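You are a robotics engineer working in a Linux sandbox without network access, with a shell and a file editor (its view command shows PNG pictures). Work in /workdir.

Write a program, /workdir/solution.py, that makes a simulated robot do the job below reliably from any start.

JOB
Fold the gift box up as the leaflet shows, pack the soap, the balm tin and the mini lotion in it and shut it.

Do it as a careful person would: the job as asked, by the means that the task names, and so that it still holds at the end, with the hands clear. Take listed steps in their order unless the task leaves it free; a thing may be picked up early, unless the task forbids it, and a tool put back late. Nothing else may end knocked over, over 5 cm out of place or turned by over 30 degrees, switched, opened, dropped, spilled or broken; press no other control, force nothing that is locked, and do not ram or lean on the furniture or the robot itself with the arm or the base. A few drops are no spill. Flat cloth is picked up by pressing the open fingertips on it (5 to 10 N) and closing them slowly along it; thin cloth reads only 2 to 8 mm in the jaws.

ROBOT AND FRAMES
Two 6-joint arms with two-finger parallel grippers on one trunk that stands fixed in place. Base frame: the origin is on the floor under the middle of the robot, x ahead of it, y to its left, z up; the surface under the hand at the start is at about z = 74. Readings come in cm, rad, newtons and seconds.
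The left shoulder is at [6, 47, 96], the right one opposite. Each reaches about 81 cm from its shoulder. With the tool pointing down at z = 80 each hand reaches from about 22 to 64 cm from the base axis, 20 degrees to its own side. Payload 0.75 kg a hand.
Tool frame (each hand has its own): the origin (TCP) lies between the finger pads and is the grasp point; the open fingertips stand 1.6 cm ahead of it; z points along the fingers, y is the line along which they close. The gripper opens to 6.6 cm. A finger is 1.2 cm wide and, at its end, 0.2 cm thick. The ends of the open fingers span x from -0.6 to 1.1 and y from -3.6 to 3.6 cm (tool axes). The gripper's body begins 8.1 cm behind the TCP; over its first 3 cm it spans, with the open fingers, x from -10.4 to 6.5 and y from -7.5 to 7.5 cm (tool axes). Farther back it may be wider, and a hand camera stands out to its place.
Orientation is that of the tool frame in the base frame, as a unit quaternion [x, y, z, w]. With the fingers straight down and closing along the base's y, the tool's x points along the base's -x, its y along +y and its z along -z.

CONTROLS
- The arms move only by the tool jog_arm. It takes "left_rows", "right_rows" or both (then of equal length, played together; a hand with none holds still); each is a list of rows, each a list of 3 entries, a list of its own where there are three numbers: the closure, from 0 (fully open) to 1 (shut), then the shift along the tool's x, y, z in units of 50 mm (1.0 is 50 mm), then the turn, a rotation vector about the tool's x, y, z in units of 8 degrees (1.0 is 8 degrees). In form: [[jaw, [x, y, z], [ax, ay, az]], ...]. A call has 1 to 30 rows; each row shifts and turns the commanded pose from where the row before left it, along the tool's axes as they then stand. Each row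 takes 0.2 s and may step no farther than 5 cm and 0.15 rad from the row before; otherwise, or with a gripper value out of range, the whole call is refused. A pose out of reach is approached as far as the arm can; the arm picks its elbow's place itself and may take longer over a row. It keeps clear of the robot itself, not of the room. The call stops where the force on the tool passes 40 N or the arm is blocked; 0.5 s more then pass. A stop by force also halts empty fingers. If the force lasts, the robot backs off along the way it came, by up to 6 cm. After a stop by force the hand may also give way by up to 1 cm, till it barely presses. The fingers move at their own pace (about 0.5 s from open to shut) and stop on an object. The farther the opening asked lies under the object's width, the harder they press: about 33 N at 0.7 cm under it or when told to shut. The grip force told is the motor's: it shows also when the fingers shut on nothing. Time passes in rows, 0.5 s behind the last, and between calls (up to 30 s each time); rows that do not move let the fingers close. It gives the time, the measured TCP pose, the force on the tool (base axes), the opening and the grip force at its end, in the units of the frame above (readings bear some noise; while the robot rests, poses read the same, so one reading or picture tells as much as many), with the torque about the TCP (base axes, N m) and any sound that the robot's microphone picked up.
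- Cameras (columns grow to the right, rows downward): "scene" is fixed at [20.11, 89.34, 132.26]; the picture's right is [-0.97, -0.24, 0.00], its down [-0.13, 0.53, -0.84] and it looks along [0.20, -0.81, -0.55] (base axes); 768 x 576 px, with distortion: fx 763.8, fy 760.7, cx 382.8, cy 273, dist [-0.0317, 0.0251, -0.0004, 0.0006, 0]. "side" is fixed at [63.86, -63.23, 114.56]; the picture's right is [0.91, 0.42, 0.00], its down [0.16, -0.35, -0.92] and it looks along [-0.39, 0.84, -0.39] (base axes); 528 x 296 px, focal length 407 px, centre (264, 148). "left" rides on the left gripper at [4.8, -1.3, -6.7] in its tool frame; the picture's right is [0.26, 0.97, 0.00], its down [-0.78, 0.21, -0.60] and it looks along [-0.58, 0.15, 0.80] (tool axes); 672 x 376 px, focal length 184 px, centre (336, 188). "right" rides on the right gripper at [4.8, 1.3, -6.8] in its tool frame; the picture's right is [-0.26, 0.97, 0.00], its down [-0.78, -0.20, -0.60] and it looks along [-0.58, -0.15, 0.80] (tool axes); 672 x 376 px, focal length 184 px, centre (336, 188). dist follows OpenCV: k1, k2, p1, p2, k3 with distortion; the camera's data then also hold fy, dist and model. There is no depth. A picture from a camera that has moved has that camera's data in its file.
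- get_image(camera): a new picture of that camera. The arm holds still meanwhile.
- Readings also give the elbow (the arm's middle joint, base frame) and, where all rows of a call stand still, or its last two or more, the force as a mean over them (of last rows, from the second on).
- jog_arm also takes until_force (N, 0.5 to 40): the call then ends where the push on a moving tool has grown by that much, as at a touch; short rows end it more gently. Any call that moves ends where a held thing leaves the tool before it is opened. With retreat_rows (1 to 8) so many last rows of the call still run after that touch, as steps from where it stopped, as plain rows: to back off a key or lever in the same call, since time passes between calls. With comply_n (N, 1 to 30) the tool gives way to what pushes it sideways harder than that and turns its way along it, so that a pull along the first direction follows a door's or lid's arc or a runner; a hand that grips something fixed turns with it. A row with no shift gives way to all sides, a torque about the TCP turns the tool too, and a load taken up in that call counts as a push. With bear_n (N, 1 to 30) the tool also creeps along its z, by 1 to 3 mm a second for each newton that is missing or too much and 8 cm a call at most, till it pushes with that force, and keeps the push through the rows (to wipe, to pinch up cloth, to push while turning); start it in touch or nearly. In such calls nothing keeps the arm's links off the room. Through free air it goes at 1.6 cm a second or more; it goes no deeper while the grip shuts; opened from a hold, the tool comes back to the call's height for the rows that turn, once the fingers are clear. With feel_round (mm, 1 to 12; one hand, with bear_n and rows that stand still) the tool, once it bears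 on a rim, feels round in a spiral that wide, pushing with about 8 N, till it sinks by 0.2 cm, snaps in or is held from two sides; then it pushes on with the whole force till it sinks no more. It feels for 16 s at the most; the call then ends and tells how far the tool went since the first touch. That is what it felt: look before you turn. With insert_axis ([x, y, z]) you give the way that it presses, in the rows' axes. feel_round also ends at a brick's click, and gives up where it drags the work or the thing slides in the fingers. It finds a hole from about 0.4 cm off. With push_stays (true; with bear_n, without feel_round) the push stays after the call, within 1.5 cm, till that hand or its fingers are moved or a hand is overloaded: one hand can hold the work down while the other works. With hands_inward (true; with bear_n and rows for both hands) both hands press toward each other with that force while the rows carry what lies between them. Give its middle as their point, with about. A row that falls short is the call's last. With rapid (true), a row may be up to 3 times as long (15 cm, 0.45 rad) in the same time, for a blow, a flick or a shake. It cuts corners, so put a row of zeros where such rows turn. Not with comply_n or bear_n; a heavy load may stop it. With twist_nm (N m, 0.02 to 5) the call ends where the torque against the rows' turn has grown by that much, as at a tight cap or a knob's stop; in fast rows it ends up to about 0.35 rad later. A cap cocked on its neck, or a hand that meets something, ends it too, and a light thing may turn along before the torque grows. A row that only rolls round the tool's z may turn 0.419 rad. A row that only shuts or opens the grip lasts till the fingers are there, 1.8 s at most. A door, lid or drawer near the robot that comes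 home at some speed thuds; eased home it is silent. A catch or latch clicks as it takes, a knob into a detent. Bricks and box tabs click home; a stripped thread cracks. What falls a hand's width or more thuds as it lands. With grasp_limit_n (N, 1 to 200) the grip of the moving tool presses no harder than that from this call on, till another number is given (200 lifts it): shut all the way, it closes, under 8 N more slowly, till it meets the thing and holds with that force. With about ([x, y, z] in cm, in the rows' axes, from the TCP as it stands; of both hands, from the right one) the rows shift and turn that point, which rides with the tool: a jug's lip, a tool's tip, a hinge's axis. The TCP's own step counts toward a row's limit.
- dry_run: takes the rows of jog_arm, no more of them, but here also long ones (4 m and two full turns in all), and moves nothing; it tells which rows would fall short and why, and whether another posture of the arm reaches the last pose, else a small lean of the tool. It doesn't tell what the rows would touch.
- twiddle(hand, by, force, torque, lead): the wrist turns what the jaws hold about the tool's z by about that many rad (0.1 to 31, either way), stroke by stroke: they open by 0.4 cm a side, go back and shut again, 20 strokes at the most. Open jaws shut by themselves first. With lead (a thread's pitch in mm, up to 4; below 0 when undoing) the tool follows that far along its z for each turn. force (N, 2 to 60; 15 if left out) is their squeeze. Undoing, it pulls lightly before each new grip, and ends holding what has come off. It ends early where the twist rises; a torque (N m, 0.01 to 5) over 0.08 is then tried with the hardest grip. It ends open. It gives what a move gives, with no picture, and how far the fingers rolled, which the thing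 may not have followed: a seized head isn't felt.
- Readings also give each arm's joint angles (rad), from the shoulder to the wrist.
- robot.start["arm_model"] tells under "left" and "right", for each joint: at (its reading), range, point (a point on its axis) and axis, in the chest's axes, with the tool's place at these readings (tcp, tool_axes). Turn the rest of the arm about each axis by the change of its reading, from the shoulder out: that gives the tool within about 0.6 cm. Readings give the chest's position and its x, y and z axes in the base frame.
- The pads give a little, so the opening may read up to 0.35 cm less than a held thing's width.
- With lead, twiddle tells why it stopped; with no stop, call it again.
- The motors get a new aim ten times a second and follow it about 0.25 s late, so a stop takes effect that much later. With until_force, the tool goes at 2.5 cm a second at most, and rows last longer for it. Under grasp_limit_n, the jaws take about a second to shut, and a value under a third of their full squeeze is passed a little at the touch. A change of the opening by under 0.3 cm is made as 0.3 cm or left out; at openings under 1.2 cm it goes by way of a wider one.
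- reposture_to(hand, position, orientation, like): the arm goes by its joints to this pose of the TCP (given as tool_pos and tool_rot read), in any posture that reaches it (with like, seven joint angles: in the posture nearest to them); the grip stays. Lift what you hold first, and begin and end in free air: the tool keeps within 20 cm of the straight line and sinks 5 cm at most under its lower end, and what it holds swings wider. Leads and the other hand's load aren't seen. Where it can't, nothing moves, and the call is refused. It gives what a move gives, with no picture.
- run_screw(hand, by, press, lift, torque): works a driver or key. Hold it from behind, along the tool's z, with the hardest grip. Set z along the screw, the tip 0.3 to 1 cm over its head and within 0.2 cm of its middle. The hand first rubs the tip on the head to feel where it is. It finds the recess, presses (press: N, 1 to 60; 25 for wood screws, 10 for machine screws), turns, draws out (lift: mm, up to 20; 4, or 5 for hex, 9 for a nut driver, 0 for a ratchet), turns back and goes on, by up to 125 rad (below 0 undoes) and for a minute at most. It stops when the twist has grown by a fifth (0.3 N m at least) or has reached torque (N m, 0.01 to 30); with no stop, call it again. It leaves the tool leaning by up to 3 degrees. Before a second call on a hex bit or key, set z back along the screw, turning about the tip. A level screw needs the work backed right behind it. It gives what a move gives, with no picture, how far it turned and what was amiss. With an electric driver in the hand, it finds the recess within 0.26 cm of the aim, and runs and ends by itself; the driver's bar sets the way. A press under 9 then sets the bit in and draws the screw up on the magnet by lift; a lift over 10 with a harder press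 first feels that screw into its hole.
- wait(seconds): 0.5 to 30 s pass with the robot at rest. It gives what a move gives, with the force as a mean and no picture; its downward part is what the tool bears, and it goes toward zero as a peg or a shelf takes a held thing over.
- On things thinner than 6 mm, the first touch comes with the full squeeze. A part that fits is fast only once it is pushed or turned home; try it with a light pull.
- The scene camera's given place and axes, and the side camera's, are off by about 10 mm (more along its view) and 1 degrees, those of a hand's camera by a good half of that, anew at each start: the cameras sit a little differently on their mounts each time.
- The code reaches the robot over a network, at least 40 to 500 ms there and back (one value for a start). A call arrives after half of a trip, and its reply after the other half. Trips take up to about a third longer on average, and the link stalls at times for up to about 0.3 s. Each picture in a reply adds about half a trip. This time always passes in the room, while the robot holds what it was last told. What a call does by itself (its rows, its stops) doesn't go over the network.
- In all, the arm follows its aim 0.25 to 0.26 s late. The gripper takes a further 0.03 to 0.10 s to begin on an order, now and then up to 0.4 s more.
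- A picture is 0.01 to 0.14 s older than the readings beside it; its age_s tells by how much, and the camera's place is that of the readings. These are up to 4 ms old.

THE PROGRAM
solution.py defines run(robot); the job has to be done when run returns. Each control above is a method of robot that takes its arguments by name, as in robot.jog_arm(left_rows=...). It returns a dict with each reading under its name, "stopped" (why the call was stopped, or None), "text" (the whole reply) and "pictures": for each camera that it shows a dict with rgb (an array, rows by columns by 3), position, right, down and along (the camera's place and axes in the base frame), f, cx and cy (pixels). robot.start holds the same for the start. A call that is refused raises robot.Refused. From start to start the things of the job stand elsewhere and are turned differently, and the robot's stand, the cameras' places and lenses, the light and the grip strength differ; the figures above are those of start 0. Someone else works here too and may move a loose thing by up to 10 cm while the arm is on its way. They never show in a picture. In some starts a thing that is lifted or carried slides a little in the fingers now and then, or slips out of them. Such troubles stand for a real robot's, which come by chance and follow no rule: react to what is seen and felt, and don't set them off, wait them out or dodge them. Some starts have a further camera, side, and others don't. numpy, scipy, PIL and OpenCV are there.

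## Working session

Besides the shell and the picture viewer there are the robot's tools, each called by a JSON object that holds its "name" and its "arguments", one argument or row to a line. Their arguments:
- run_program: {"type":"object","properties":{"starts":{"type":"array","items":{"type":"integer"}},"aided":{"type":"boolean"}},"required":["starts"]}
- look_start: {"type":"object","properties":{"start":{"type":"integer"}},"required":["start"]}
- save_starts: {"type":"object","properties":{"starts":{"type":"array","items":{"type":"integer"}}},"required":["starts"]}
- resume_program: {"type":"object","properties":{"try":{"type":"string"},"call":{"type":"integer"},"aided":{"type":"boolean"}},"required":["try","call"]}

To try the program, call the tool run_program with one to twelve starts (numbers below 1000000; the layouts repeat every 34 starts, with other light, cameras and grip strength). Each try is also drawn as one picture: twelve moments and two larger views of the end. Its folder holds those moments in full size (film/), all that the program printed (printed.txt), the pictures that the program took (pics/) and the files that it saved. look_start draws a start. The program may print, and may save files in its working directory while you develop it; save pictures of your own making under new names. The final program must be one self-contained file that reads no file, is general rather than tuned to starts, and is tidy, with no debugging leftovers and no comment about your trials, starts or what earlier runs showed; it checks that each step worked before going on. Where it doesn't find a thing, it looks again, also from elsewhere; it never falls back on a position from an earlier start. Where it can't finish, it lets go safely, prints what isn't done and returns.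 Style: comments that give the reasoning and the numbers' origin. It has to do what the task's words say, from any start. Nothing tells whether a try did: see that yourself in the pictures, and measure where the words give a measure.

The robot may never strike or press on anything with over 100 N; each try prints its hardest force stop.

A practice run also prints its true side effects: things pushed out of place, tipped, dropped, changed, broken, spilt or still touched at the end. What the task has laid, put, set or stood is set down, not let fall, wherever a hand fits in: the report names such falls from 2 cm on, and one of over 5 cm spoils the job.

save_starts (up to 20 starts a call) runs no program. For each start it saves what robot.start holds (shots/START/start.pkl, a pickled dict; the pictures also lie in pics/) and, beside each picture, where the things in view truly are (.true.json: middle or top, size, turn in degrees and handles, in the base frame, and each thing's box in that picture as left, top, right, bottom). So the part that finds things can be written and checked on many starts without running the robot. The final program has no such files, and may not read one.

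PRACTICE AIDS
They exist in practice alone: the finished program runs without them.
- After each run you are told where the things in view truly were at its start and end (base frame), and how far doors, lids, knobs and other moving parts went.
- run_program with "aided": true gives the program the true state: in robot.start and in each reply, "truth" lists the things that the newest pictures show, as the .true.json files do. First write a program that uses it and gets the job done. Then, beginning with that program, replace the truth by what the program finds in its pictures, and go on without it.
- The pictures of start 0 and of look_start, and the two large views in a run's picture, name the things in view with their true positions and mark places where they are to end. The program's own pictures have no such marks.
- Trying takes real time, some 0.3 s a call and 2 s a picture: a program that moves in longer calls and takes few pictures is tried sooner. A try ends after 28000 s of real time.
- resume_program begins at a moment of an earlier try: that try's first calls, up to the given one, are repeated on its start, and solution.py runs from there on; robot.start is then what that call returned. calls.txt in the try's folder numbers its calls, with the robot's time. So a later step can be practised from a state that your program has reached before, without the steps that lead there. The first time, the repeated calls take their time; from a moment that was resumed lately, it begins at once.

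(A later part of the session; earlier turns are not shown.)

```bash
cd /workdir && dev/mk && cat dev/debug.py | head -120
```

```text
# ================================================================ development only
import sys, pickle, base64
np.set_printoptions(precision=2, suppress=True, linewidth=200)
_log = open('log.txt', 'w')
def log(*a): print(*a, file=_log, flush=True)
RESUME = None
D = dict(calls=0, T={}, t0=None, step=0, text='', t=0)
def _short(n): return 'gw' if n == 'far_wing' else ''.join(w[0] for w in n.split('_'))
_f = lambda v, d=1: ','.join(f'{x:.{d}f}' for x in v)
class Spy:
    def __init__(s, r): s.r, s.start, s.Refused = r, r.start, r.Refused; s.note(r.start)
    def note(s, r):
        D['t'] = r.get('t', D['t'])
        for t in D['T'].values(): t['old'] = 1
        for t in r.get('truth') or []:
            D['T'][t['name'].replace('gift box ', '').replace('right', 'far').replace('left', 'near').replace('lid wing', 'wing').replace('tuck ', '').replace('lid flap', 'flap').replace('balm ', '').replace('mini ', '').replace(' ', '_')] = dict(t)
    def __getattr__(s, n):
        def call(**k):
            r = getattr(s.r, n)(**k); D['calls'] += 1; s.note(r); D['last'] = r if n != 'get_image' else D.get('last')
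            D['text'] += ' '.join(l for l in r['text'].split('\n') if l and not l.startswith(('t:', 't ', 'left_', 'right_', 'chest', 'left joints', 'right joints', 'stops so'))) if n != 'get_image' else ''
            return r
        return call
def _truth(j):
    T = D['T']
    if 'gift_box' not in T: return ''
    b = T['gift_box']; e = V(*b['centre'][:2], b['yaw']) - V(*j.origin[:2], j.world.yaw)
    if D['t0'] is not None: e -= D['t0']
    return _f(e) + (f" T{b['tilt']}" if b['tilt'] else '') + ' ' + ' '.join(f"{_short(n)}={t['now']:.0f}" + '?' * t.get('old', 0) for n, t in sorted(T.items()) if 'now' in t and abs(t['now']) > 2.5)
def _who():
    f = sys._getframe(2); names = []
    while f and len(names) < 2:
        if f.f_code.co_name not in ('act', '<lambda>', '_go', '_look', '_repeat', 'repeat', 'fold'): names.append(f.f_code.co_name)
        f = f.f_back
    return '<'.join(names)
_go0, _look0, _repeat0, _fit0, _find0, _pg0 = Hands.go, Hands.look, Folder.repeat, World.fit, find_good, Job.pack_good
def _go(s, settle=False, **k):
    arms = [a for a in s.arms if a.rows]; who = _who(); goal = {a: a.meant for a in arms}; err = ''
    try: return _go0(s, settle, **k)
    except Bumped as e: err = f' BUMPED {e}'; raise
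    finally:
        if arms and (err or D['text'] or settle and max(norm(a.pose(a.q)[0] - a.pose(goal[a])[0]) for a in arms) > 1.3 or not who.startswith(('over<', 'park', 'overlook', 'calibrate'))):
            out = f"#{D['calls']} {who}"
            for a in arms:
                now = s.at(a, measured=True); p, R = a.pose(goal[a])
                out += f" {a.hand[0]} {_f(now)} e {_f(now - (p + R @ a.tip - s.origin) @ s.B)} F {_f(V(*D['last'][a.hand + '_contact_force']) @ s.B, 0)}" + (f" w{a.width:.2f}" if a.width < 6.4 else '') + (f" g{D['last'][a.hand + '_grip_force']:.0f}" if 0.5 < a.width < 1.5 else '')
            log(out, '|', _truth(s), D['text'][:300], err)
        D['text'] = ''
def _fit(w, cam, *a):
    ok = _fit0(w, cam, *a); D['fits'] = D.get('fits', '') + (cam['name'][0].upper() if ok else cam['name'][0] + '!'); return ok
_ex0 = World.explain
def _explain(w, cams, doubts, wide):
    pickle.dump(dict(x=w.x, P=w.P, mount=w.mount, doubts=doubts, wide=wide, T=D['T'], t0=D['t0'], cams=[{k: v for k, v in c.items() if k != 'tone'} for c in cams]), open(f"ex{D['calls']}.pkl", 'wb'))
    return _ex0(w, cams, doubts, wide)
World.explain = _explain
def _look(s, *a, **k):
    D['fits'] = ''
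    try: _look0(s, *a, **k)
    finally:
        W = s.world; T = D['T']; bad = [f"{_short(n)}{W.angle(n) - T[n]['now']:+.0f}" for n in CREASES if n in T and not T[n].get('old') and abs(W.angle(n) - T[n]['now']) > 4]
        log(f"#{D['calls']} LOOK {D['fits']} at {_f((*s.origin[:2], W.yaw))}", ' '.join(f'{_short(n)}={W.angle(n):.0f}' for n in (s.doubts or CREASES) if isinstance(n, str) if s.doubts or abs(W.angle(n)) > 2.5), 'OFF ' + ' '.join(bad) if bad else '', '|', _truth(s))
_cb0 = Job.check_box
def _cb(s):
    D['fits'] = ''
    try: _cb0(s)
    finally:
        if '!' in D['fits']: log(f"#{D['calls']} CHECK {D['fits']}")
Job.check_box = _cb
def _findgood(cam, name, around, span, *a):
    r = _find0(cam, name, around, span, *a); t = D['T'].get(name)
    if span < 2 or span > 2 and r is not None: log(f"#{D['calls']} FIND {name} {cam['name']} span {span} z {around[2]:.1f}", 'none' if r is None else f'{_f(r[0])} yaw {r[1]:.0f}', f"| {_f(V(*t['centre']) - V(*(D['t0'][:2] if D['t0'] is not None else (0, 0)), 0))} yaw {t['yaw']} T{t.get('tilt')}{'?' * t.get('old', 0)}" if t else '')
    return r
def _save(j, tag, more=None):
    W = j.world
    pickle.dump(dict(x=W.x, P=W.P, mount=W.mount, cal=W.calibrating, arms=[{k: v for k, v in a.__dict__.items() if k != 'world'} for a in j.arms], origin=j.origin, B=j.B,
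                     pinch=j.pinching and j.pinching.hand, attrs={k: v for k, v in j.__dict__.items() if k not in ('robot', 'world', 'left', 'right', 'arms', 'pinching')}, D={k: v for k, v in D.items() if k != 'last'}, more=more), open(f"{tag}{D['calls']}.pkl", 'wb'))
def _repeat(s, what, tries, done, act):
    def act2(): _save(s, 'w'); log(f"-- #{D['calls']} t={D['t']:.0f} try: {what}"); return act()
    return _repeat0(s, what, tries, done, act2)
def _pg(s, name):
    if D.get('skip') and name != D['skip']: return
    D['skip'] = name; _save(s, 'w'); D['skip'] = None; log(f"-- #{D['calls']} t={D['t']:.0f} pack {name}"); return _pg0(s, name)
_fb0 = find_body
def find_body(cams, name, poses, around, span, level=False):
    r = _fb0(cams, name, poses, around, span, level); t = D['T'].get(name)
    if t:
        pickle.dump(dict(cams=[{k: v for k, v in c.items() if k != 'tone'} for c in cams], T=t, t0=D['t0'], name=name, around=around, poses=poses, span=span, level=level), open(f"b{D['calls']}.pkl", 'wb'))
    log(f"#{D['calls']} BODY {name} n{len(cams)} sc {r[0]:.2f} {_f(r[1])} T{np.degrees(np.arccos(min(1, abs(r[2][2, 2])))):.0f}", f"| {_f(V(*t['centre']) - V(*D['t0'][:2], 0))} T{t['tilt']}{'?' * t.get('old', 0)}" if t else '')
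    return r
_pic0 = Hands.picture
def _pic(s, name):
    cam = _pic0(s, name)
    if s.STEPS[D['step']] == 'pack': pickle.dump(dict(cam={k: v for k, v in cam.items() if k != 'tone'}, T={n: D['T'].get(n) for n in GOODS}, t0=D['t0']), open(f"g{D['calls']}.pkl", 'wb'))
    return cam
Hands.picture = _pic
Hands.go, Hands.look, Folder.repeat, World.fit, find_good, Job.pack_good = _go, _look, _repeat, _fit, _findgood, _pg
STOP = None
def run(robot):
    import traceback
    if RESUME:
        S = pickle.loads(base64.b64decode(RESUME)); D.update(S['D']); robot = Spy(robot)
        job = Job.__new__(Job); W = job.world = World.__new__(World); W.x, W.P, W.mount, W.calibrating = S['x'], S['P'], S['mount'], S['cal']
        job.robot, job.origin, job.B = robot, S['origin'], S['B']; job.left, job.right = job.arms = [Arm.__new__(Arm), Arm.__new__(Arm)]
        for a, d in zip(job.arms, S['arms']): a.__dict__.update(d, world=W)
        job.cameras = ['scene', 'left']; job.clicks = 0; job.last_known = {}; job.__dict__.update(S['attrs']); job.pinching = S['pinch'] and getattr(job, S['pinch'])
    else:
        robot = Spy(robot); job = Job(robot)
    for k, step in list(enumerate(job.STEPS))[D['step']:]:
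        if step == STOP: break
        D['step'] = k; _save(job, 'w'); log(f"== #{D['calls']} t={D['t']:.0f} {step}")
        try:
            getattr(job, step)()
            if step == 'survey':
                x = job.world.x
                if 'gift_box' in D['T']: D['t0'] = V(*D['T']['gift_box']['centre'][:2], 0) - V(*job.origin[:2], 0)
                log('cal', D['fits'], np.degrees(x[:6]).round(1), np.degrees(x[15:21]).round(1), D['t0'], _f((*job.origin[:2], job.world.yaw)))
        except (Stuck, Bumped, robot.Refused) as trouble:
            log('STOPPED', step, repr(trouble), [f'{f.name}:{f.lineno}' for f in traceback.extract_tb(trouble.__traceback__)][-4:]); job.let_go(); print('stopped at', step, trouble); return
    log('FINISHED', f"t={D['t']:.0f}", _truth(job)); print('finished')
```

{"name": "run_program", "arguments": {
  "starts": [308,331,322,342,360,349,351,304,209],
  "aided": true
}}

```text
start 308: the program ran to its end; ended at 772 s after 388 calls; force stops 0; side effects: none; picture: runs/097_start308/film.png
truly, at the start (base frame, cm): gift box middle [41.6, 24.6, 74.1], turned -5.0 degrees; soap middle [49.9, -2.8, 75.9], turned -28.0 degrees; gift box inside top [41.6, 24.7, 74.3], turned -5.0 degrees; balm tin middle [45.8, -10.7, 75.8], turned -44.0 degrees; mini lotion middle [40.0, -17.4, 75.9], turned 51.0 degrees; gift box front wall middle [40.8, 15.3, 74.1], turned to -0.0 degrees (shut 90.0, open 0.0); gift box back wall middle [42.5, 33.9, 74.1], turned to -0.0 degrees (shut 90.0, open 0.0); gift box left side middle [30.6, 25.6, 74.1], turned to 0.0 degrees (shut 90.0, open 0.0); gift box wall top middle [40.5, 12.6, 74.1], turned to -0.0 degrees (shut 90.0, open 0.0); gift box right side middle [52.7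, 23.5, 74.1], turned to 0.0 degrees (shut 90.0, open 0.0); parts board middle [45.0, -10.1, 74.4], turned -34.0 degrees; gift box left front ear middle [29.7, 16.2, 74.1], turned to -0.0 degrees (shut 90.0, open 0.0); gift box left back ear middle [31.5, 34.8, 74.1], turned to 0.0 degrees (shut 90.0, open 0.0); gift box inner wall middle [40.2, 9.9, 74.1], turned to 0.0 degrees (shut 90.0, open 0.0); gift box right front ear middle [51.7, 14.1, 74.1], turned to -0.0 degrees (shut 90.0, open 0.0); gift box right back ear middle [53.5, 32.8, 74.1], turned to 0.0 degrees (shut 90.0, open 0.0)
truly, at the end (base frame, cm): gift box middle [38.7, 17.1, 74.1], turned 13.0 degrees; soap middle [35.7, 14.4, 75.4], turned 9.0 degrees; gift box inside top [38.6, 17.2, 74.3], turned 13.0 degrees; balm tin middle [43.4, 16.6, 75.3], turned 45.0 degrees; mini lotion middle [38.2, 20.7, 75.4], turned 104.0 degrees; gift box back wall middle [37.1, 23.9, 76.6], turned to 87.3 degrees (shut 90.0, open 0.0); gift box left back ear middle [31.3, 22.1, 76.6], turned to 89.4 degrees (shut 90.0, open 0.0); gift box right back ear middle [43.0, 24.8, 76.6], turned to 89.4 degrees (shut 90.0, open 0.0); gift box lid middle [38.5, 17.8, 78.9], turned to 92.7 degrees (shut 90.0, open 0.0); parts board middle [45.0, -10.2, 74.4], turned -34.0 degrees; gift box left lid wing middle [30.5, 15.6, 77.1], turned to 87.7 degrees (shut 90.0, open 0.0); gift box right lid wing middle [46.6, 19.3, 77.1], turned to 87.7 degrees (shut 90.0, open 0.0); gift box left side middle [30.2, 15.1, 76.6], turned to 89.2 degrees (shut 90.0, open 0.0); gift box right side middle [47.1, 19.0, 76.6], turned to 89.2 degrees (shut 90.0, open 0.0); gift box wall top middle [40.1, 10.6, 79.0], turned to 86.0 degrees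 (shut 90.0, open 0.0); gift box lid flap middle [40.0, 11.4, 77.0], turned to 86.9 degrees (shut 90.0, open 0.0)
truly, parts that move: gift box front wall turns from 90 (shut) to 0 (open) degrees: -0 at the start, -2.5 to 90.6 on the way, 89.4 at the end; gift box back wall turns from 90 (shut) to 0 (open) degrees: -0 at the start, -1.4 to 90.5 on the way, 87.3 at the end; gift box left side turns from 90 (shut) to 0 (open) degrees: 0 at the start, 0 to 140 on the way, 89.2 at the end; gift box wall top turns from 90 (shut) to 0 (open) degrees: -0 at the start, -0.2 to 97.5 on the way, 86 at the end; gift box right side turns from 90 (shut) to 0 (open) degrees: 0 at the start, 0 to 141.9 on the way, 89.2 at the end; gift box left front ear turns from 90 (shut) to 0 (open) degrees: -0 at the start, -11.4 to 150.7 on the way, 89.6 at the end; gift box left back ear turns from 90 (shut) to 0 (open) degrees: 0 at the start, -11.4 to 149.6 on the way, 89.4 at the end; gift box inner wall turns from 90 (shut) to 0 (open) degrees: 0 at the start, 0 to 110.7 on the way, 93.1 at the end
finished

start 331: the program ran to its end; ended at 891 s after 422 calls; force stops 0; side effects: none; picture: runs/097_start331/film.png
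truly, at the start (base frame, cm): gift box middle [48.7, 18.5, 74.1], turned -21.0 degrees; soap middle [63.5, -19.7, 75.9], turned -121.0 degrees; gift box inside top [48.7, 18.7, 74.3], turned -21.0 degrees; balm tin middle [55.8, -15.2, 75.8], turned -137.0 degrees; mini lotion middle [49.4, -9.1, 75.9], turned -42.0 degrees; gift box left front ear middle [34.9, 13.7, 74.1], turned to -0.0 degrees (shut 90.0, open 0.0); gift box left side middle [38.3, 22.5, 74.1], turned to 0.0 degrees (shut 90.0, open 0.0); gift box front wall middle [45.3, 9.8, 74.1], turned to -0.0 degrees (shut 90.0, open 0.0); gift box wall top middle [44.3, 7.3, 74.1], turned to -0.0 degrees (shut 90.0, open 0.0); gift box inner wall middle [43.3, 4.8, 74.1], turned to 0.0 degrees (shut 90.0, open 0.0); gift box left back ear middle [41.7, 31.2, 74.1], turned to 0.0 degrees (shut 90.0, open 0.0); gift box back wall middle [52.0, 27.2, 74.1], turned to -0.0 degrees (shut 90.0, open 0.0); parts board middle [56.4, -14.4, 74.4], turned -127.0 degrees; gift box right front ear middle [55.5, 5.7, 74.1], turned to -0.0 degrees (shut 90.0, open 0.0); gift box right side middle [59.0, 14.5, 74.1], turned to 0.0 degrees (shut 90.0, open 0.0); gift box left lid wing middle [46.0, 39.3, 74.1], turned to 0.0 degrees (shut 90.0, open 0.0)
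truly, at the end (base frame, cm): gift box middle [39.6, 17.0, 74.1], turned 14.0 degrees; soap middle [37.1, 14.3, 75.4], turned 10.0 degrees; gift box inside top [39.6, 17.2, 74.3], turned 14.0 degrees; balm tin middle [44.5, 16.7, 75.3], turned -38.0 degrees; mini lotion middle [39.5, 20.8, 75.4], turned 104.0 degrees; gift box back wall middle [37.9, 23.8, 76.6], turned to 87.4 degrees (shut 90.0, open 0.0); gift box left back ear middle [32.2, 22.0, 76.6], turned to 89.4 degrees (shut 90.0, open 0.0); gift box right back ear middle [43.8, 24.9, 76.6], turned to 89.4 degrees (shut 90.0, open 0.0); gift box lid middle [39.5, 17.7, 78.9], turned to 93.2 degrees (shut 90.0, open 0.0); gift box left lid wing middle [31.5, 15.4, 77.1], turned to 87.7 degrees (shut 90.0, open 0.0); gift box right lid wing middle [47.5, 19.4, 77.1], turned to 87.7 degrees (shut 90.0, open 0.0); gift box left side middle [31.2, 14.9, 76.6], turned to 89.3 degrees (shut 90.0, open 0.0); gift box right side middle [48.0, 19.1, 76.6], turned to 89.3 degrees (shut 90.0, open 0.0); parts board middle [56.4, -14.4, 74.4], turned -127.0 degrees; gift box wall top middle [41.2, 10.6, 78.9], turned to 91.2 degrees (shut 90.0, open 0.0); gift box lid flap middle [41.0, 11.4, 76.8], turned to 86.4 degrees (shut 90.0, open 0.0)
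truly, parts that move: gift box left front ear turns from 90 (shut) to 0 (open) degrees: -0 at the start, -23.1 to 149.5 on the way, 89.6 at the end; gift box left side turns from 90 (shut) to 0 (open) degrees: 0 at the start, 0 to 144.4 on the way, 89.3 at the end; gift box front wall turns from 90 (shut) to 0 (open) degrees: -0 at the start, -2.8 to 90.2 on the way, 89.4 at the end; gift box wall top turns from 90 (shut) to 0 (open) degrees: -0 at the start, -0.4 to 97.5 on the way, 91.2 at the end; gift box inner wall turns from 90 (shut) to 0 (open) degrees: 0 at the start, 0 to 108.3 on the way, 88 at the end; gift box left back ear turns from 90 (shut) to 0 (open) degrees: 0 at the start, -23.1 to 150.4 on the way, 89.4 at the end; gift box back wall turns from 90 (shut) to 0 (open) degrees: -0 at the start, -1.3 to 90.5 on the way, 87.4 at the end; gift box right front ear turns from 90 (shut) to 0 (open) degrees: -0 at the start, -20 to 150.4 on the way, 89.6 at the end
finished

start 322: the program ran to its end; ended at 970 s after 476 calls; force stops 0; side effects: none; picture: runs/097_start322/film.png
truly, at the start (base frame, cm): gift box middle [46.4, 6.4, 74.1], turned 0.0 degrees; soap middle [46.7, -19.5, 75.9], turned -89.0 degrees; gift box inside top [46.4, 6.6, 74.3], turned 0.0 degrees; balm tin middle [37.8, -19.7, 75.8], turned -105.0 degrees; mini lotion middle [29.2, -17.9, 75.9], turned -10.0 degrees; gift box left side middle [35.3, 6.3, 74.1], turned to 0.0 degrees (shut 90.0, open 0.0); gift box left back ear middle [35.3, 15.6, 74.1], turned to 0.0 degrees (shut 90.0, open 0.0); parts board middle [37.9, -18.7, 74.4], turned -95.0 degrees; gift box left front ear middle [35.4, -3.2, 74.1], turned to -0.0 degrees (shut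 90.0, open 0.0); gift box back wall middle [46.3, 15.7, 74.1], turned to -0.0 degrees (shut 90.0, open 0.0); gift box front wall middle [46.5, -2.9, 74.1], turned to -0.0 degrees (shut 90.0, open 0.0); gift box left lid wing middle [36.2, 24.7, 74.1], turned to 0.0 degrees (shut 90.0, open 0.0); gift box wall top middle [46.5, -5.7, 74.1], turned to -0.0 degrees (shut 90.0, open 0.0); gift box inner wall middle [46.5, -8.4, 74.1], turned to 0.0 degrees (shut 90.0, open 0.0); gift box lid middle [46.2, 24.5, 74.1], turned to 0.0 degrees (shut 90.0, open 0.0); gift box right side middle [57.5, 6.5, 74.1], turned to 0.0 degrees (shut 90.0, open 0.0)
truly, at the end (base frame, cm): gift box middle [38.8, 16.8, 74.1], turned 13.0 degrees; soap middle [36.2, 14.4, 75.4], turned 9.0 degrees; gift box inside top [38.8, 16.9, 74.3], turned 13.0 degrees; balm tin middle [43.6, 16.8, 75.3], turned -14.0 degrees; mini lotion middle [39.0, 20.8, 75.4], turned 104.0 degrees; parts board middle [37.9, -18.7, 74.4], turned -95.0 degrees; gift box back wall middle [37.2, 23.6, 76.6], turned to 87.3 degrees (shut 90.0, open 0.0); gift box left back ear middle [31.4, 21.8, 76.6], turned to 89.4 degrees (shut 90.0, open 0.0); gift box right back ear middle [43.1, 24.6, 76.6], turned to 89.4 degrees (shut 90.0, open 0.0); gift box lid middle [38.6, 17.4, 79.0], turned to 92.3 degrees (shut 90.0, open 0.0); gift box left lid wing middle [30.7, 15.2, 77.2], turned to 87.7 degrees (shut 90.0, open 0.0); gift box right lid wing middle [46.7, 19.1, 77.2], turned to 87.9 degrees (shut 90.0, open 0.0); gift box left side middle [30.3, 14.7, 76.6], turned to 89.1 degrees (shut 90.0, open 0.0); gift box right side middle [47.2, 18.8, 76.6], turned to 89.1 degrees (shut 90.0, open 0.0); gift box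 wall top middle [40.3, 10.3, 79.0], turned to 85.2 degrees (shut 90.0, open 0.0); gift box lid flap middle [40.1, 11.1, 77.1], turned to 87.2 degrees (shut 90.0, open 0.0)
truly, parts that move: gift box left side turns from 90 (shut) to 0 (open) degrees: 0 at the start, 0 to 143.3 on the way, 89.1 at the end; gift box left back ear turns from 90 (shut) to 0 (open) degrees: 0 at the start, -20.3 to 149.1 on the way, 89.4 at the end; gift box left front ear turns from 90 (shut) to 0 (open) degrees: -0 at the start, -20.3 to 150.4 on the way, 89.6 at the end; gift box back wall turns from 90 (shut) to 0 (open) degrees: -0 at the start, -1.4 to 90.5 on the way, 87.3 at the end; gift box front wall turns from 90 (shut) to 0 (open) degrees: -0 at the start, -3.3 to 90.6 on the way, 89.4 at the end; gift box left lid wing turns from 90 (shut) to 0 (open) degrees: 0 at the start, -0.2 to 144.7 on the way, 87.7 at the end; gift box wall top turns from 90 (shut) to 0 (open) degrees: -0 at the start, -1.7 to 96.5 on the way, 85.2 at the end; gift box inner wall turns from 90 (shut) to 0 (open) degrees: 0 at the start, -1.1 to 108.5 on the way, 93.9 at the end
finished

start 342: the program ran to its end; ended at 777 s after 378 calls; force stops 0; side effects: none; picture: runs/097_start342/film.png
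truly, at the start (base frame, cm): gift box middle [41.6, 24.6, 74.1], turned -5.0 degrees; soap middle [49.9, -2.8, 75.9], turned -28.0 degrees; gift box inside top [41.6, 24.7, 74.3], turned -5.0 degrees; balm tin middle [45.8, -10.7, 75.8], turned -44.0 degrees; mini lotion middle [40.0, -17.4, 75.9], turned 51.0 degrees; gift box front wall middle [40.8, 15.3, 74.1], turned to -0.0 degrees (shut 90.0, open 0.0); gift box wall top middle [40.5, 12.6, 74.1], turned to -0.0 degrees (shut 90.0, open 0.0); gift box inner wall middle [40.2, 9.9, 74.1], turned to 0.0 degrees (shut 90.0, open 0.0); gift box left front ear middle [29.7, 16.2, 74.1], turned to -0.0 degrees (shut 90.0, open 0.0); gift box left side middle [30.6, 25.6, 74.1], turned to 0.0 degrees (shut 90.0, open 0.0); gift box right front ear middle [51.7, 14.1, 74.1], turned to -0.0 degrees (shut 90.0, open 0.0); gift box right side middle [52.7, 23.5, 74.1], turned to 0.0 degrees (shut 90.0, open 0.0); gift box back wall middle [42.5, 33.9, 74.1], turned to -0.0 degrees (shut 90.0, open 0.0); gift box left back ear middle [31.5, 34.8, 74.1], turned to 0.0 degrees (shut 90.0, open 0.0); parts board middle [45.0, -10.1, 74.4], turned -34.0 degrees; gift box right back ear middle [53.5, 32.8, 74.1], turned to 0.0 degrees (shut 90.0, open 0.0)
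truly, at the end (base frame, cm): gift box middle [38.8, 16.3, 74.1], turned 12.0 degrees; soap middle [35.4, 13.9, 75.4], turned 11.0 degrees; gift box inside top [38.7, 16.5, 74.3], turned 12.0 degrees; balm tin middle [43.4, 15.9, 75.3], turned 44.0 degrees; mini lotion middle [38.3, 20.1, 75.4], turned 102.0 degrees; gift box back wall middle [37.4, 23.2, 76.6], turned to 88.0 degrees (shut 90.0, open 0.0); gift box left back ear middle [31.6, 21.5, 76.6], turned to 90.2 degrees (shut 90.0, open 0.0); gift box right back ear middle [43.3, 24.0, 76.6], turned to 90.2 degrees (shut 90.0, open 0.0); parts board middle [45.0, -10.1, 74.4], turned -34.0 degrees; gift box lid middle [38.6, 17.0, 78.8], turned to 93.3 degrees (shut 90.0, open 0.0); gift box left lid wing middle [30.6, 15.1, 77.0], turned to 87.8 degrees (shut 90.0, open 0.0); gift box left side middle [30.3, 14.6, 76.6], turned to 89.4 degrees (shut 90.0, open 0.0); gift box right lid wing middle [46.8, 18.4, 77.0], turned to 87.8 degrees (shut 90.0, open 0.0); gift box right side middle [47.3, 18.1, 76.6], turned to 89.4 degrees (shut 90.0, open 0.0); gift box wall top middle [40.1, 9.9, 79.0], turned to 88.0 degrees (shut 90.0, open 0.0); gift box lid flap middle [39.9, 10.7, 76.7], turned to 86.5 degrees (shut 90.0, open 0.0)
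truly, parts that move: gift box front wall turns from 90 (shut) to 0 (open) degrees: -0 at the start, -1.1 to 90.6 on the way, 89.4 at the end; gift box wall top turns from 90 (shut) to 0 (open) degrees: -0 at the start, -0.3 to 97.5 on the way, 88 at the end; gift box inner wall turns from 90 (shut) to 0 (open) degrees: 0 at the start, 0 to 110.5 on the way, 91.1 at the end; gift box left front ear turns from 90 (shut) to 0 (open) degrees: -0 at the start, -19.3 to 149.8 on the way, 89.6 at the end; gift box left side turns from 90 (shut) to 0 (open) degrees: 0 at the start, 0 to 143 on the way, 89.4 at the end; gift box right front ear turns from 90 (shut) to 0 (open) degrees: -0 at the start, -22.9 to 150.1 on the way, 89.6 at the end; gift box right side turns from 90 (shut) to 0 (open) degrees: 0 at the start, 0 to 144.3 on the way, 89.4 at the end; gift box back wall turns from 90 (shut) to 0 (open) degrees: -0 at the start, -1.4 to 90.5 on the way, 88 at the end
finished

start 360: the program ran to its end; ended at 828 s after 415 calls; force stops 0; side effects: none; picture: runs/097_start360/film.png
truly, at the start (base frame, cm): gift box middle [32.6, 5.7, 74.1], turned -36.0 degrees; soap middle [32.6, -22.8, 75.9], turned 123.0 degrees; gift box inside top [32.7, 5.8, 74.3], turned -36.0 degrees; balm tin middle [40.0, -18.0, 75.8], turned 107.0 degrees; mini lotion middle [48.3, -14.9, 75.9], turned -158.0 degrees; parts board middle [40.5, -18.8, 74.4], turned 117.0 degrees; gift box right front ear middle [35.9, -8.5, 74.1], turned to -0.0 degrees (shut 90.0, open 0.0); gift box back wall middle [38.1, 13.2, 74.1], turned to -0.0 degrees (shut 90.0, open 0.0); gift box right side middle [41.5, -0.9, 74.1], turned to 0.0 degrees (shut 90.0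, open 0.0); gift box inner wall middle [23.8, -6.2, 74.1], turned to 0.0 degrees (shut 90.0, open 0.0); gift box front wall middle [27.1, -1.8, 74.1], turned to -0.0 degrees (shut 90.0, open 0.0); gift box wall top middle [25.4, -4.0, 74.1], turned to -0.0 degrees (shut 90.0, open 0.0); gift box right back ear middle [47.0, 6.6, 74.1], turned to 0.0 degrees (shut 90.0, open 0.0); gift box left side middle [23.7, 12.3, 74.1], turned to 0.0 degrees (shut 90.0, open 0.0); gift box left back ear middle [29.2, 19.7, 74.1], turned to 0.0 degrees (shut 90.0, open 0.0); gift box lid middle [43.3, 20.3, 74.1], turned to -0.0 degrees (shut 90.0, open 0.0)
truly, at the end (base frame, cm): gift box middle [38.7, 17.5, 74.1], turned 14.0 degrees; soap middle [36.0, 15.5, 75.4], turned -166.0 degrees; gift box inside top [38.6, 17.7, 74.3], turned 14.0 degrees; balm tin middle [43.7, 17.6, 75.3], turned -160.0 degrees; mini lotion middle [38.3, 21.9, 75.4], turned -77.0 degrees; parts board middle [40.5, -18.8, 74.4], turned 117.0 degrees; gift box back wall middle [37.0, 24.4, 76.6], turned to 87.5 degrees (shut 90.0, open 0.0); gift box left back ear middle [31.3, 22.5, 76.6], turned to 89.4 degrees (shut 90.0, open 0.0); gift box right back ear middle [42.9, 25.4, 76.6], turned to 89.5 degrees (shut 90.0, open 0.0); gift box lid middle [38.5, 18.2, 78.7], turned to 94.6 degrees (shut 90.0, open 0.0); gift box left lid wing middle [30.5, 16.0, 76.9], turned to 87.8 degrees (shut 90.0, open 0.0); gift box left side middle [30.3, 15.5, 76.6], turned to 89.6 degrees (shut 90.0, open 0.0); gift box right lid wing middle [46.6, 20.0, 76.9], turned to 87.8 degrees (shut 90.0, open 0.0); gift box right side middle [47.1, 19.6, 76.6], turned to 89.6 degrees (shut 90.0, open 0.0); gift box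 wall top middle [40.3, 11.1, 79.0], turned to 88.1 degrees (shut 90.0, open 0.0); gift box lid flap middle [40.1, 11.9, 76.5], turned to 85.0 degrees (shut 90.0, open 0.0)
truly, parts that move: gift box right front ear turns from 90 (shut) to 0 (open) degrees: -0 at the start, -11.9 to 148.4 on the way, 89.6 at the end; gift box back wall turns from 90 (shut) to 0 (open) degrees: -0 at the start, -1.3 to 90.5 on the way, 87.5 at the end; gift box right side turns from 90 (shut) to 0 (open) degrees: 0 at the start, 0 to 140.2 on the way, 89.6 at the end; gift box inner wall turns from 90 (shut) to 0 (open) degrees: 0 at the start, 0 to 110.6 on the way, 91.1 at the end; gift box front wall turns from 90 (shut) to 0 (open) degrees: -0 at the start, -2.2 to 90.6 on the way, 89.4 at the end; gift box wall top turns from 90 (shut) to 0 (open) degrees: -0 at the start, -0.2 to 97 on the way, 88.1 at the end; gift box right back ear turns from 90 (shut) to 0 (open) degrees: 0 at the start, -11.9 to 151.6 on the way, 89.5 at the end; gift box left side turns from 90 (shut) to 0 (open) degrees: 0 at the start, 0 to 143.2 on the way, 89.6 at the end
finished

start 349: the program ran to its end; ended at 944 s after 430 calls; force stops 0; side effects: none; picture: runs/097_start349/film.png
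truly, at the start (base frame, cm): gift box middle [44.8, 22.3, 74.1], turned 23.0 degrees; soap middle [56.6, -17.8, 75.9], turned -138.0 degrees; gift box inside top [44.7, 22.5, 74.3], turned 23.0 degrees; balm tin middle [50.6, -11.3, 75.8], turned -154.0 degrees; mini lotion middle [46.3, -3.5, 75.9], turned -59.0 degrees; gift box left side middle [34.6, 18.1, 74.1], turned to 0.0 degrees (shut 90.0, open 0.0); gift box left back ear middle [31.0, 26.6, 74.1], turned to 0.0 degrees (shut 90.0, open 0.0); gift box back wall middle [41.2, 30.9, 74.1], turned to -0.0 degrees (shut 90.0, open 0.0); gift box left front ear middle [38.2, 9.3, 74.1], turned to -0.0 degrees (shut 90.0, open 0.0); gift box left lid wing middle [28.5, 35.5, 74.1], turned to 0.0 degrees (shut 90.0, open 0.0); gift box front wall middle [48.4, 13.7, 74.1], turned to -0.0 degrees (shut 90.0, open 0.0); gift box lid middle [37.8, 39.0, 74.1], turned to -0.0 degrees (shut 90.0, open 0.0); gift box wall top middle [49.4, 11.2, 74.1], turned to -0.0 degrees (shut 90.0, open 0.0); gift box right side middle [55.0, 26.6, 74.1], turned to 0.0 degrees (shut 90.0, open 0.0); gift box right back ear middle [51.4, 35.1, 74.1], turned to 0.0 degrees (shut 90.0, open 0.0); gift box inner wall middle [50.5, 8.7, 74.1], turned to 0.0 degrees (shut 90.0, open 0.0)
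truly, at the end (base frame, cm): gift box middle [40.2, 17.6, 74.1], turned 14.0 degrees; soap middle [37.5, 15.1, 75.4], turned 13.0 degrees; gift box inside top [40.1, 17.8, 74.3], turned 14.0 degrees; balm tin middle [44.7, 17.6, 75.3], turned -59.0 degrees; mini lotion middle [39.4, 21.3, 75.4], turned 105.0 degrees; gift box back wall middle [38.4, 24.4, 76.6], turned to 88.0 degrees (shut 90.0, open 0.0); gift box left back ear middle [32.7, 22.5, 76.6], turned to 89.4 degrees (shut 90.0, open 0.0); gift box right back ear middle [44.3, 25.5, 76.6], turned to 89.4 degrees (shut 90.0, open 0.0); gift box lid middle [40.0, 18.2, 78.9], turned to 92.2 degrees (shut 90.0, open 0.0); gift box left lid wing middle [32.1, 15.9, 77.1], turned to 87.7 degrees (shut 90.0, open 0.0); parts board middle [51.4, -10.7, 74.4], turned -144.0 degrees; gift box right lid wing middle [48.1, 20.0, 77.1], turned to 87.7 degrees (shut 90.0, open 0.0); gift box left side middle [31.7, 15.4, 76.6], turned to 89.2 degrees (shut 90.0, open 0.0); gift box right side middle [48.6, 19.8, 76.6], turned to 89.2 degrees (shut 90.0, open 0.0); gift box wall top middle [41.8, 11.2, 79.0], turned to 88.4 degrees (shut 90.0, open 0.0); gift box lid flap middle [41.6, 12.0, 76.9], turned to 87.5 degrees (shut 90.0, open 0.0)
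truly, parts that move: gift box left side turns from 90 (shut) to 0 (open) degrees: 0 at the start, 0 to 144.5 on the way, 89.2 at the end; gift box left back ear turns from 90 (shut) to 0 (open) degrees: 0 at the start, -23.4 to 150 on the way, 89.4 at the end; gift box back wall turns from 90 (shut) to 0 (open) degrees: -0 at the start, -1.4 to 90.5 on the way, 88 at the end; gift box left front ear turns from 90 (shut) to 0 (open) degrees: -0 at the start, -23.4 to 151.1 on the way, 89.6 at the end; gift box left lid wing turns from 90 (shut) to 0 (open) degrees: 0 at the start, 0 to 143.3 on the way, 87.7 at the end; gift box front wall turns from 90 (shut) to 0 (open) degrees: -0 at the start, -1.3 to 90.6 on the way, 89.4 at the end; gift box lid turns from 90 (shut) to 0 (open) degrees: -0 at the start, -2.9 to 92.2 on the way, 92.2 at the end; gift box wall top turns from 90 (shut) to 0 (open) degrees: -0 at the start, -0.3 to 97.3 on the way, 88.4 at the end
finished

start 351: the program ran to its end; ended at 854 s after 399 calls; force stops 0; side effects: none; picture: runs/097_start351/film.png
truly, at the start (base frame, cm): gift box middle [38.3, 6.4, 74.1], turned -17.0 degrees; soap middle [53.2, -14.2, 75.9], turned -57.0 degrees; gift box inside top [38.4, 6.5, 74.3], turned -17.0 degrees; balm tin middle [45.8, -19.1, 75.8], turned -73.0 degrees; mini lotion middle [37.5, -22.1, 75.9], turned 22.0 degrees; parts board middle [45.3, -18.2, 74.4], turned -63.0 degrees; gift box left side middle [27.7, 9.6, 74.1], turned to -0.0 degrees (shut 90.0, open 0.0); gift box back wall middle [41.0, 15.3, 74.1], turned to -0.0 degrees (shut 90.0, open 0.0); gift box front wall middle [35.6, -2.6, 74.1], turned to -0.0 degrees (shut 90.0, open 0.0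); gift box left back ear middle [30.4, 18.4, 74.1], turned to 0.0 degrees (shut 90.0, open 0.0); gift box left front ear middle [25.0, 0.5, 74.1], turned to -0.0 degrees (shut 90.0, open 0.0); gift box wall top middle [34.9, -5.2, 74.1], turned to -0.0 degrees (shut 90.0, open 0.0); gift box right side middle [48.9, 3.2, 74.1], turned to 0.0 degrees (shut 90.0, open 0.0); gift box inner wall middle [34.1, -7.8, 74.1], turned to 0.0 degrees (shut 90.0, open 0.0); gift box right back ear middle [51.6, 12.0, 74.1], turned to 0.0 degrees (shut 90.0, open 0.0); gift box lid middle [43.6, 23.7, 74.1], turned to 0.0 degrees (shut 90.0, open 0.0)
truly, at the end (base frame, cm): gift box middle [39.5, 17.4, 74.1], turned 14.0 degrees; soap middle [36.7, 14.9, 75.4], turned 13.0 degrees; gift box inside top [39.5, 17.5, 74.3], turned 14.0 degrees; balm tin middle [44.3, 17.2, 75.3], turned 25.0 degrees; mini lotion middle [39.4, 21.3, 75.4], turned 104.0 degrees; gift box back wall middle [37.8, 24.1, 76.6], turned to 87.7 degrees (shut 90.0, open 0.0); parts board middle [45.3, -18.2, 74.4], turned -63.0 degrees; gift box left back ear middle [32.1, 22.2, 76.6], turned to 89.9 degrees (shut 90.0, open 0.0); gift box right back ear middle [43.7, 25.2, 76.6], turned to 89.9 degrees (shut 90.0, open 0.0); gift box lid middle [39.4, 18.0, 78.9], turned to 92.8 degrees (shut 90.0, open 0.0); gift box left lid wing middle [31.4, 15.7, 77.1], turned to 87.7 degrees (shut 90.0, open 0.0); gift box left side middle [31.1, 15.2, 76.6], turned to 89.3 degrees (shut 90.0, open 0.0); gift box right lid wing middle [47.5, 19.8, 77.1], turned to 87.7 degrees (shut 90.0, open 0.0); gift box right side middle [48.0, 19.5, 76.6], turned to 89.3 degrees (shut 90.0, open 0.0); gift box wall top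 middle [41.2, 11.0, 79.0], turned to 87.6 degrees (shut 90.0, open 0.0); gift box lid flap middle [41.0, 11.8, 76.9], turned to 86.9 degrees (shut 90.0, open 0.0)
truly, parts that move: gift box left side turns from 90 (shut) to 0 (open) degrees: -0 at the start, -0 to 140.4 on the way, 89.3 at the end; gift box back wall turns from 90 (shut) to 0 (open) degrees: -0 at the start, -1.2 to 90.5 on the way, 87.7 at the end; gift box front wall turns from 90 (shut) to 0 (open) degrees: -0 at the start, -1.8 to 90.6 on the way, 89.4 at the end; gift box left back ear turns from 90 (shut) to 0 (open) degrees: 0 at the start, -12.2 to 150.1 on the way, 89.9 at the end; gift box left front ear turns from 90 (shut) to 0 (open) degrees: -0 at the start, -12.2 to 150.1 on the way, 89.6 at the end; gift box wall top turns from 90 (shut) to 0 (open) degrees: -0 at the start, -0.2 to 96.8 on the way, 87.6 at the end; gift box right side turns from 90 (shut) to 0 (open) degrees: 0 at the start, 0 to 142.3 on the way, 89.3 at the end; gift box inner wall turns from 90 (shut) to 0 (open) degrees: 0 at the start, 0 to 111 on the way, 91.6 at the end
finished

start 304: the program ran to its end; ended at 809 s after 394 calls; force stops 0; side effects: none; picture: runs/097_start304/film.png
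truly, at the start (base frame, cm): gift box middle [34.1, 15.5, 74.1], turned -11.0 degrees; soap middle [33.5, -14.5, 75.9], turned 97.0 degrees; gift box inside top [34.1, 15.7, 74.3], turned -11.0 degrees; balm tin middle [42.3, -13.3, 75.8], turned 81.0 degrees; mini lotion middle [51.1, -14.1, 75.9], turned 176.0 degrees; parts board middle [42.3, -14.3, 74.4], turned 91.0 degrees; gift box front wall middle [32.2, 6.4, 74.1], turned to -0.0 degrees (shut 90.0, open 0.0); gift box wall top middle [31.7, 3.7, 74.1], turned to -0.0 degrees (shut 90.0, open 0.0); gift box inner wall middle [31.2, 1.1, 74.1], turned to 0.0 degrees (shut 90.0, open 0.0); gift box right side middle [44.9, 13.4, 74.1], turned to 0.0 degrees (shut 90.0, open 0.0); gift box right front ear middle [43.0, 4.1, 74.1], turned to -0.0 degrees (shut 90.0, open 0.0); gift box left side middle [23.2, 17.7, 74.1], turned to 0.0 degrees (shut 90.0, open 0.0); gift box left front ear middle [21.4, 8.4, 74.1], turned to -0.0 degrees (shut 90.0, open 0.0); gift box back wall middle [35.9, 24.7, 74.1], turned to -0.0 degrees (shut 90.0, open 0.0); gift box right back ear middle [46.7, 22.5, 74.1], turned to 0.0 degrees (shut 90.0, open 0.0); gift box left back ear middle [25.1, 26.8, 74.1], turned to 0.0 degrees (shut 90.0, open 0.0)
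truly, at the end (base frame, cm): gift box middle [39.8, 17.3, 74.1], turned 14.0 degrees; soap middle [37.4, 15.2, 75.4], turned -170.0 degrees; gift box inside top [39.8, 17.5, 74.3], turned 14.0 degrees; balm tin middle [44.1, 17.2, 75.3], turned 171.0 degrees; mini lotion middle [39.6, 21.4, 75.4], turned -77.0 degrees; parts board middle [42.3, -14.3, 74.4], turned 91.0 degrees; gift box back wall middle [38.2, 24.1, 76.6], turned to 88.4 degrees (shut 90.0, open 0.0); gift box left back ear middle [32.5, 22.3, 76.6], turned to 90.7 degrees (shut 90.0, open 0.0); gift box right back ear middle [44.1, 25.1, 76.6], turned to 90.7 degrees (shut 90.0, open 0.0); gift box lid middle [39.7, 18.0, 78.7], turned to 93.5 degrees (shut 90.0, open 0.0); gift box left lid wing middle [31.7, 15.8, 76.9], turned to 87.8 degrees (shut 90.0, open 0.0); gift box left side middle [31.4, 15.3, 76.6], turned to 89.5 degrees (shut 90.0, open 0.0); gift box right lid wing middle [47.8, 19.7, 76.9], turned to 87.8 degrees (shut 90.0, open 0.0); gift box right side middle [48.3, 19.4, 76.6], turned to 89.5 degrees (shut 90.0, open 0.0); gift box wall top middle [41.4, 10.9, 79.0], turned to 88.1 degrees (shut 90.0, open 0.0); gift box lid flap middle [41.2, 11.7, 76.6], turned to 86.4 degrees (shut 90.0, open 0.0)
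truly, parts that move: gift box front wall turns from 90 (shut) to 0 (open) degrees: -0 at the start, -2.3 to 90.6 on the way, 89.4 at the end; gift box wall top turns from 90 (shut) to 0 (open) degrees: -0 at the start, -0.3 to 97.2 on the way, 88.1 at the end; gift box inner wall turns from 90 (shut) to 0 (open) degrees: 0 at the start, 0 to 103.6 on the way, 91 at the end; gift box right side turns from 90 (shut) to 0 (open) degrees: 0 at the start, 0 to 143.3 on the way, 89.5 at the end; gift box right front ear turns from 90 (shut) to 0 (open) degrees: -0 at the start, -20.2 to 148.9 on the way, 89.6 at the end; gift box left side turns from 90 (shut) to 0 (open) degrees: 0 at the start, 0 to 142.5 on the way, 89.5 at the end; gift box left front ear turns from 90 (shut) to 0 (open) degrees: -0 at the start, -18.1 to 149.8 on the way, 89.6 at the end; gift box back wall turns from 90 (shut) to 0 (open) degrees: -0 at the start, -1.4 to 90.5 on the way, 88.4 at the end
finished

start 209: the program ran to its end; ended at 803 s after 381 calls; force stops 0; side effects: none; picture: runs/097_start209/film.png
truly, at the start (base frame, cm): gift box middle [42.9, 4.1, 74.1], turned 6.0 degrees; soap middle [50.8, -34.2, 75.9], turned -166.0 degrees; gift box inside top [42.8, 4.3, 74.3], turned 6.0 degrees; balm tin middle [48.5, -25.7, 75.8], turned 178.0 degrees; mini lotion middle [48.3, -16.8, 75.9], turned -87.0 degrees; gift box left side middle [31.9, 2.9, 74.1], turned to 0.0 degrees (shut 90.0, open 0.0); gift box left front ear middle [32.9, -6.5, 74.1], turned to -0.0 degrees (shut 90.0, open 0.0); gift box left back ear middle [30.9, 12.1, 74.1], turned to 0.0 degrees (shut 90.0, open 0.0); gift box front wall middle [43.9, -5.1, 74.1], turned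 to -0.0 degrees (shut 90.0, open 0.0); gift box back wall middle [41.8, 13.4, 74.1], turned to -0.0 degrees (shut 90.0, open 0.0); gift box wall top middle [44.2, -7.9, 74.1], turned to -0.0 degrees (shut 90.0, open 0.0); gift box inner wall middle [44.5, -10.5, 74.1], turned to 0.0 degrees (shut 90.0, open 0.0); parts board middle [49.5, -25.5, 74.4], turned -172.0 degrees; gift box right side middle [53.9, 5.4, 74.1], turned to 0.0 degrees (shut 90.0, open 0.0); gift box left lid wing middle [30.9, 21.3, 74.1], turned to 0.0 degrees (shut 90.0, open 0.0); gift box lid middle [40.9, 22.1, 74.1], turned to -0.0 degrees (shut 90.0, open 0.0)
truly, at the end (base frame, cm): gift box middle [38.4, 16.9, 74.1], turned 14.0 degrees; soap middle [35.9, 14.4, 75.4], turned 11.0 degrees; gift box inside top [38.4, 17.0, 74.3], turned 14.0 degrees; balm tin middle [43.2, 16.7, 75.3], turned -74.0 degrees; mini lotion middle [37.5, 20.4, 75.4], turned -74.0 degrees; gift box back wall middle [36.7, 23.6, 76.6], turned to 88.7 degrees (shut 90.0, open 0.0); gift box left back ear middle [31.0, 21.8, 76.6], turned to 89.5 degrees (shut 90.0, open 0.0); gift box right back ear middle [42.6, 24.7, 76.6], turned to 89.5 degrees (shut 90.0, open 0.0); parts board middle [49.5, -25.5, 74.4], turned -172.0 degrees; gift box lid middle [38.3, 17.4, 78.9], turned to 91.5 degrees (shut 90.0, open 0.0); gift box left lid wing middle [30.3, 15.1, 77.1], turned to 87.7 degrees (shut 90.0, open 0.0); gift box right lid wing middle [46.4, 19.2, 77.1], turned to 87.7 degrees (shut 90.0, open 0.0); gift box left side middle [30.0, 14.7, 76.6], turned to 89.2 degrees (shut 90.0, open 0.0); gift box right side middle [46.8, 19.0, 76.6], turned to 89.2 degrees (shut 90.0, open 0.0); gift box wall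 top middle [40.0, 10.5, 79.0], turned to 88.1 degrees (shut 90.0, open 0.0); gift box lid flap middle [39.8, 11.2, 76.9], turned to 88.5 degrees (shut 90.0, open 0.0)
truly, parts that move: gift box left side turns from 90 (shut) to 0 (open) degrees: 0 at the start, 0 to 143.6 on the way, 89.2 at the end; gift box left front ear turns from 90 (shut) to 0 (open) degrees: -0 at the start, -21 to 149.8 on the way, 89.6 at the end; gift box left back ear turns from 90 (shut) to 0 (open) degrees: 0 at the start, -20.9 to 150.3 on the way, 89.5 at the end; gift box front wall turns from 90 (shut) to 0 (open) degrees: -0 at the start, -2.3 to 90.6 on the way, 89.4 at the end; gift box back wall turns from 90 (shut) to 0 (open) degrees: -0 at the start, -1.3 to 90.5 on the way, 88.7 at the end; gift box wall top turns from 90 (shut) to 0 (open) degrees: -0 at the start, -0.4 to 97.4 on the way, 88.1 at the end; gift box inner wall turns from 90 (shut) to 0 (open) degrees: 0 at the start, 0 to 108.7 on the way, 91.1 at the end; gift box right side turns from 90 (shut) to 0 (open) degrees: 0 at the start, 0 to 142.4 on the way, 89.2 at the end
finished
```

```bash
cd /workdir && dev/sum 097
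```

```text
## 097_start209 {'front wall': 2} {'l!/S': 2}
   cal LLLLLLLLLRRRRRRRRS; FINISHED t=803 bw=89 f=88 l=92 wt=88
## 097_start304 {'front wall': 2} {'l!/S': 4}
   FINISHED t=809 bw=88 f=86 l=94 wt=88
## 097_start308 {'front wall': 2} {'l!/S': 3}
   FINISHED t=772 bw=87 f=87 l=93 wt=86
## 097_start322 {'far side': 2, 'near side': 4, 'front wall': 3, 'lid': 2} {'l!/S': 4}
   FINISHED t=970 bw=87 f=87 l=92 wt=85
## 097_start331 {'blank': 4, 'far side': 2, 'front wall': 2} {'l!/S': 5}
   cal LLLLLLLLLRRRRRRRRS; #138 OFF nbe+9; #152 OFF nbe+9; FINISHED t=890 bw=87 f=86 l=93 wt=91
## 097_start342 {'front wall': 2} {'l!/S': 2}
   #219 OFF f+8; FINISHED t=777 bw=88 f=86 l=93 wt=88
## 097_start349 {'blank': 5, 'near side': 2, 'front wall': 2} {'l!/S': 3}
   FINISHED t=944 bw=88 f=88 l=92 wt=88
## 097_start351 {'front wall': 2} {'l!/S': 2}
   FINISHED t=854 bw=88 f=87 l=93 wt=88
## 097_start360 {'blank': 4, 'near side': 2, 'front wall': 2} {'l!/S': 6}
   FINISHED t=828 bw=88 f=85 l=95 wt=88
```

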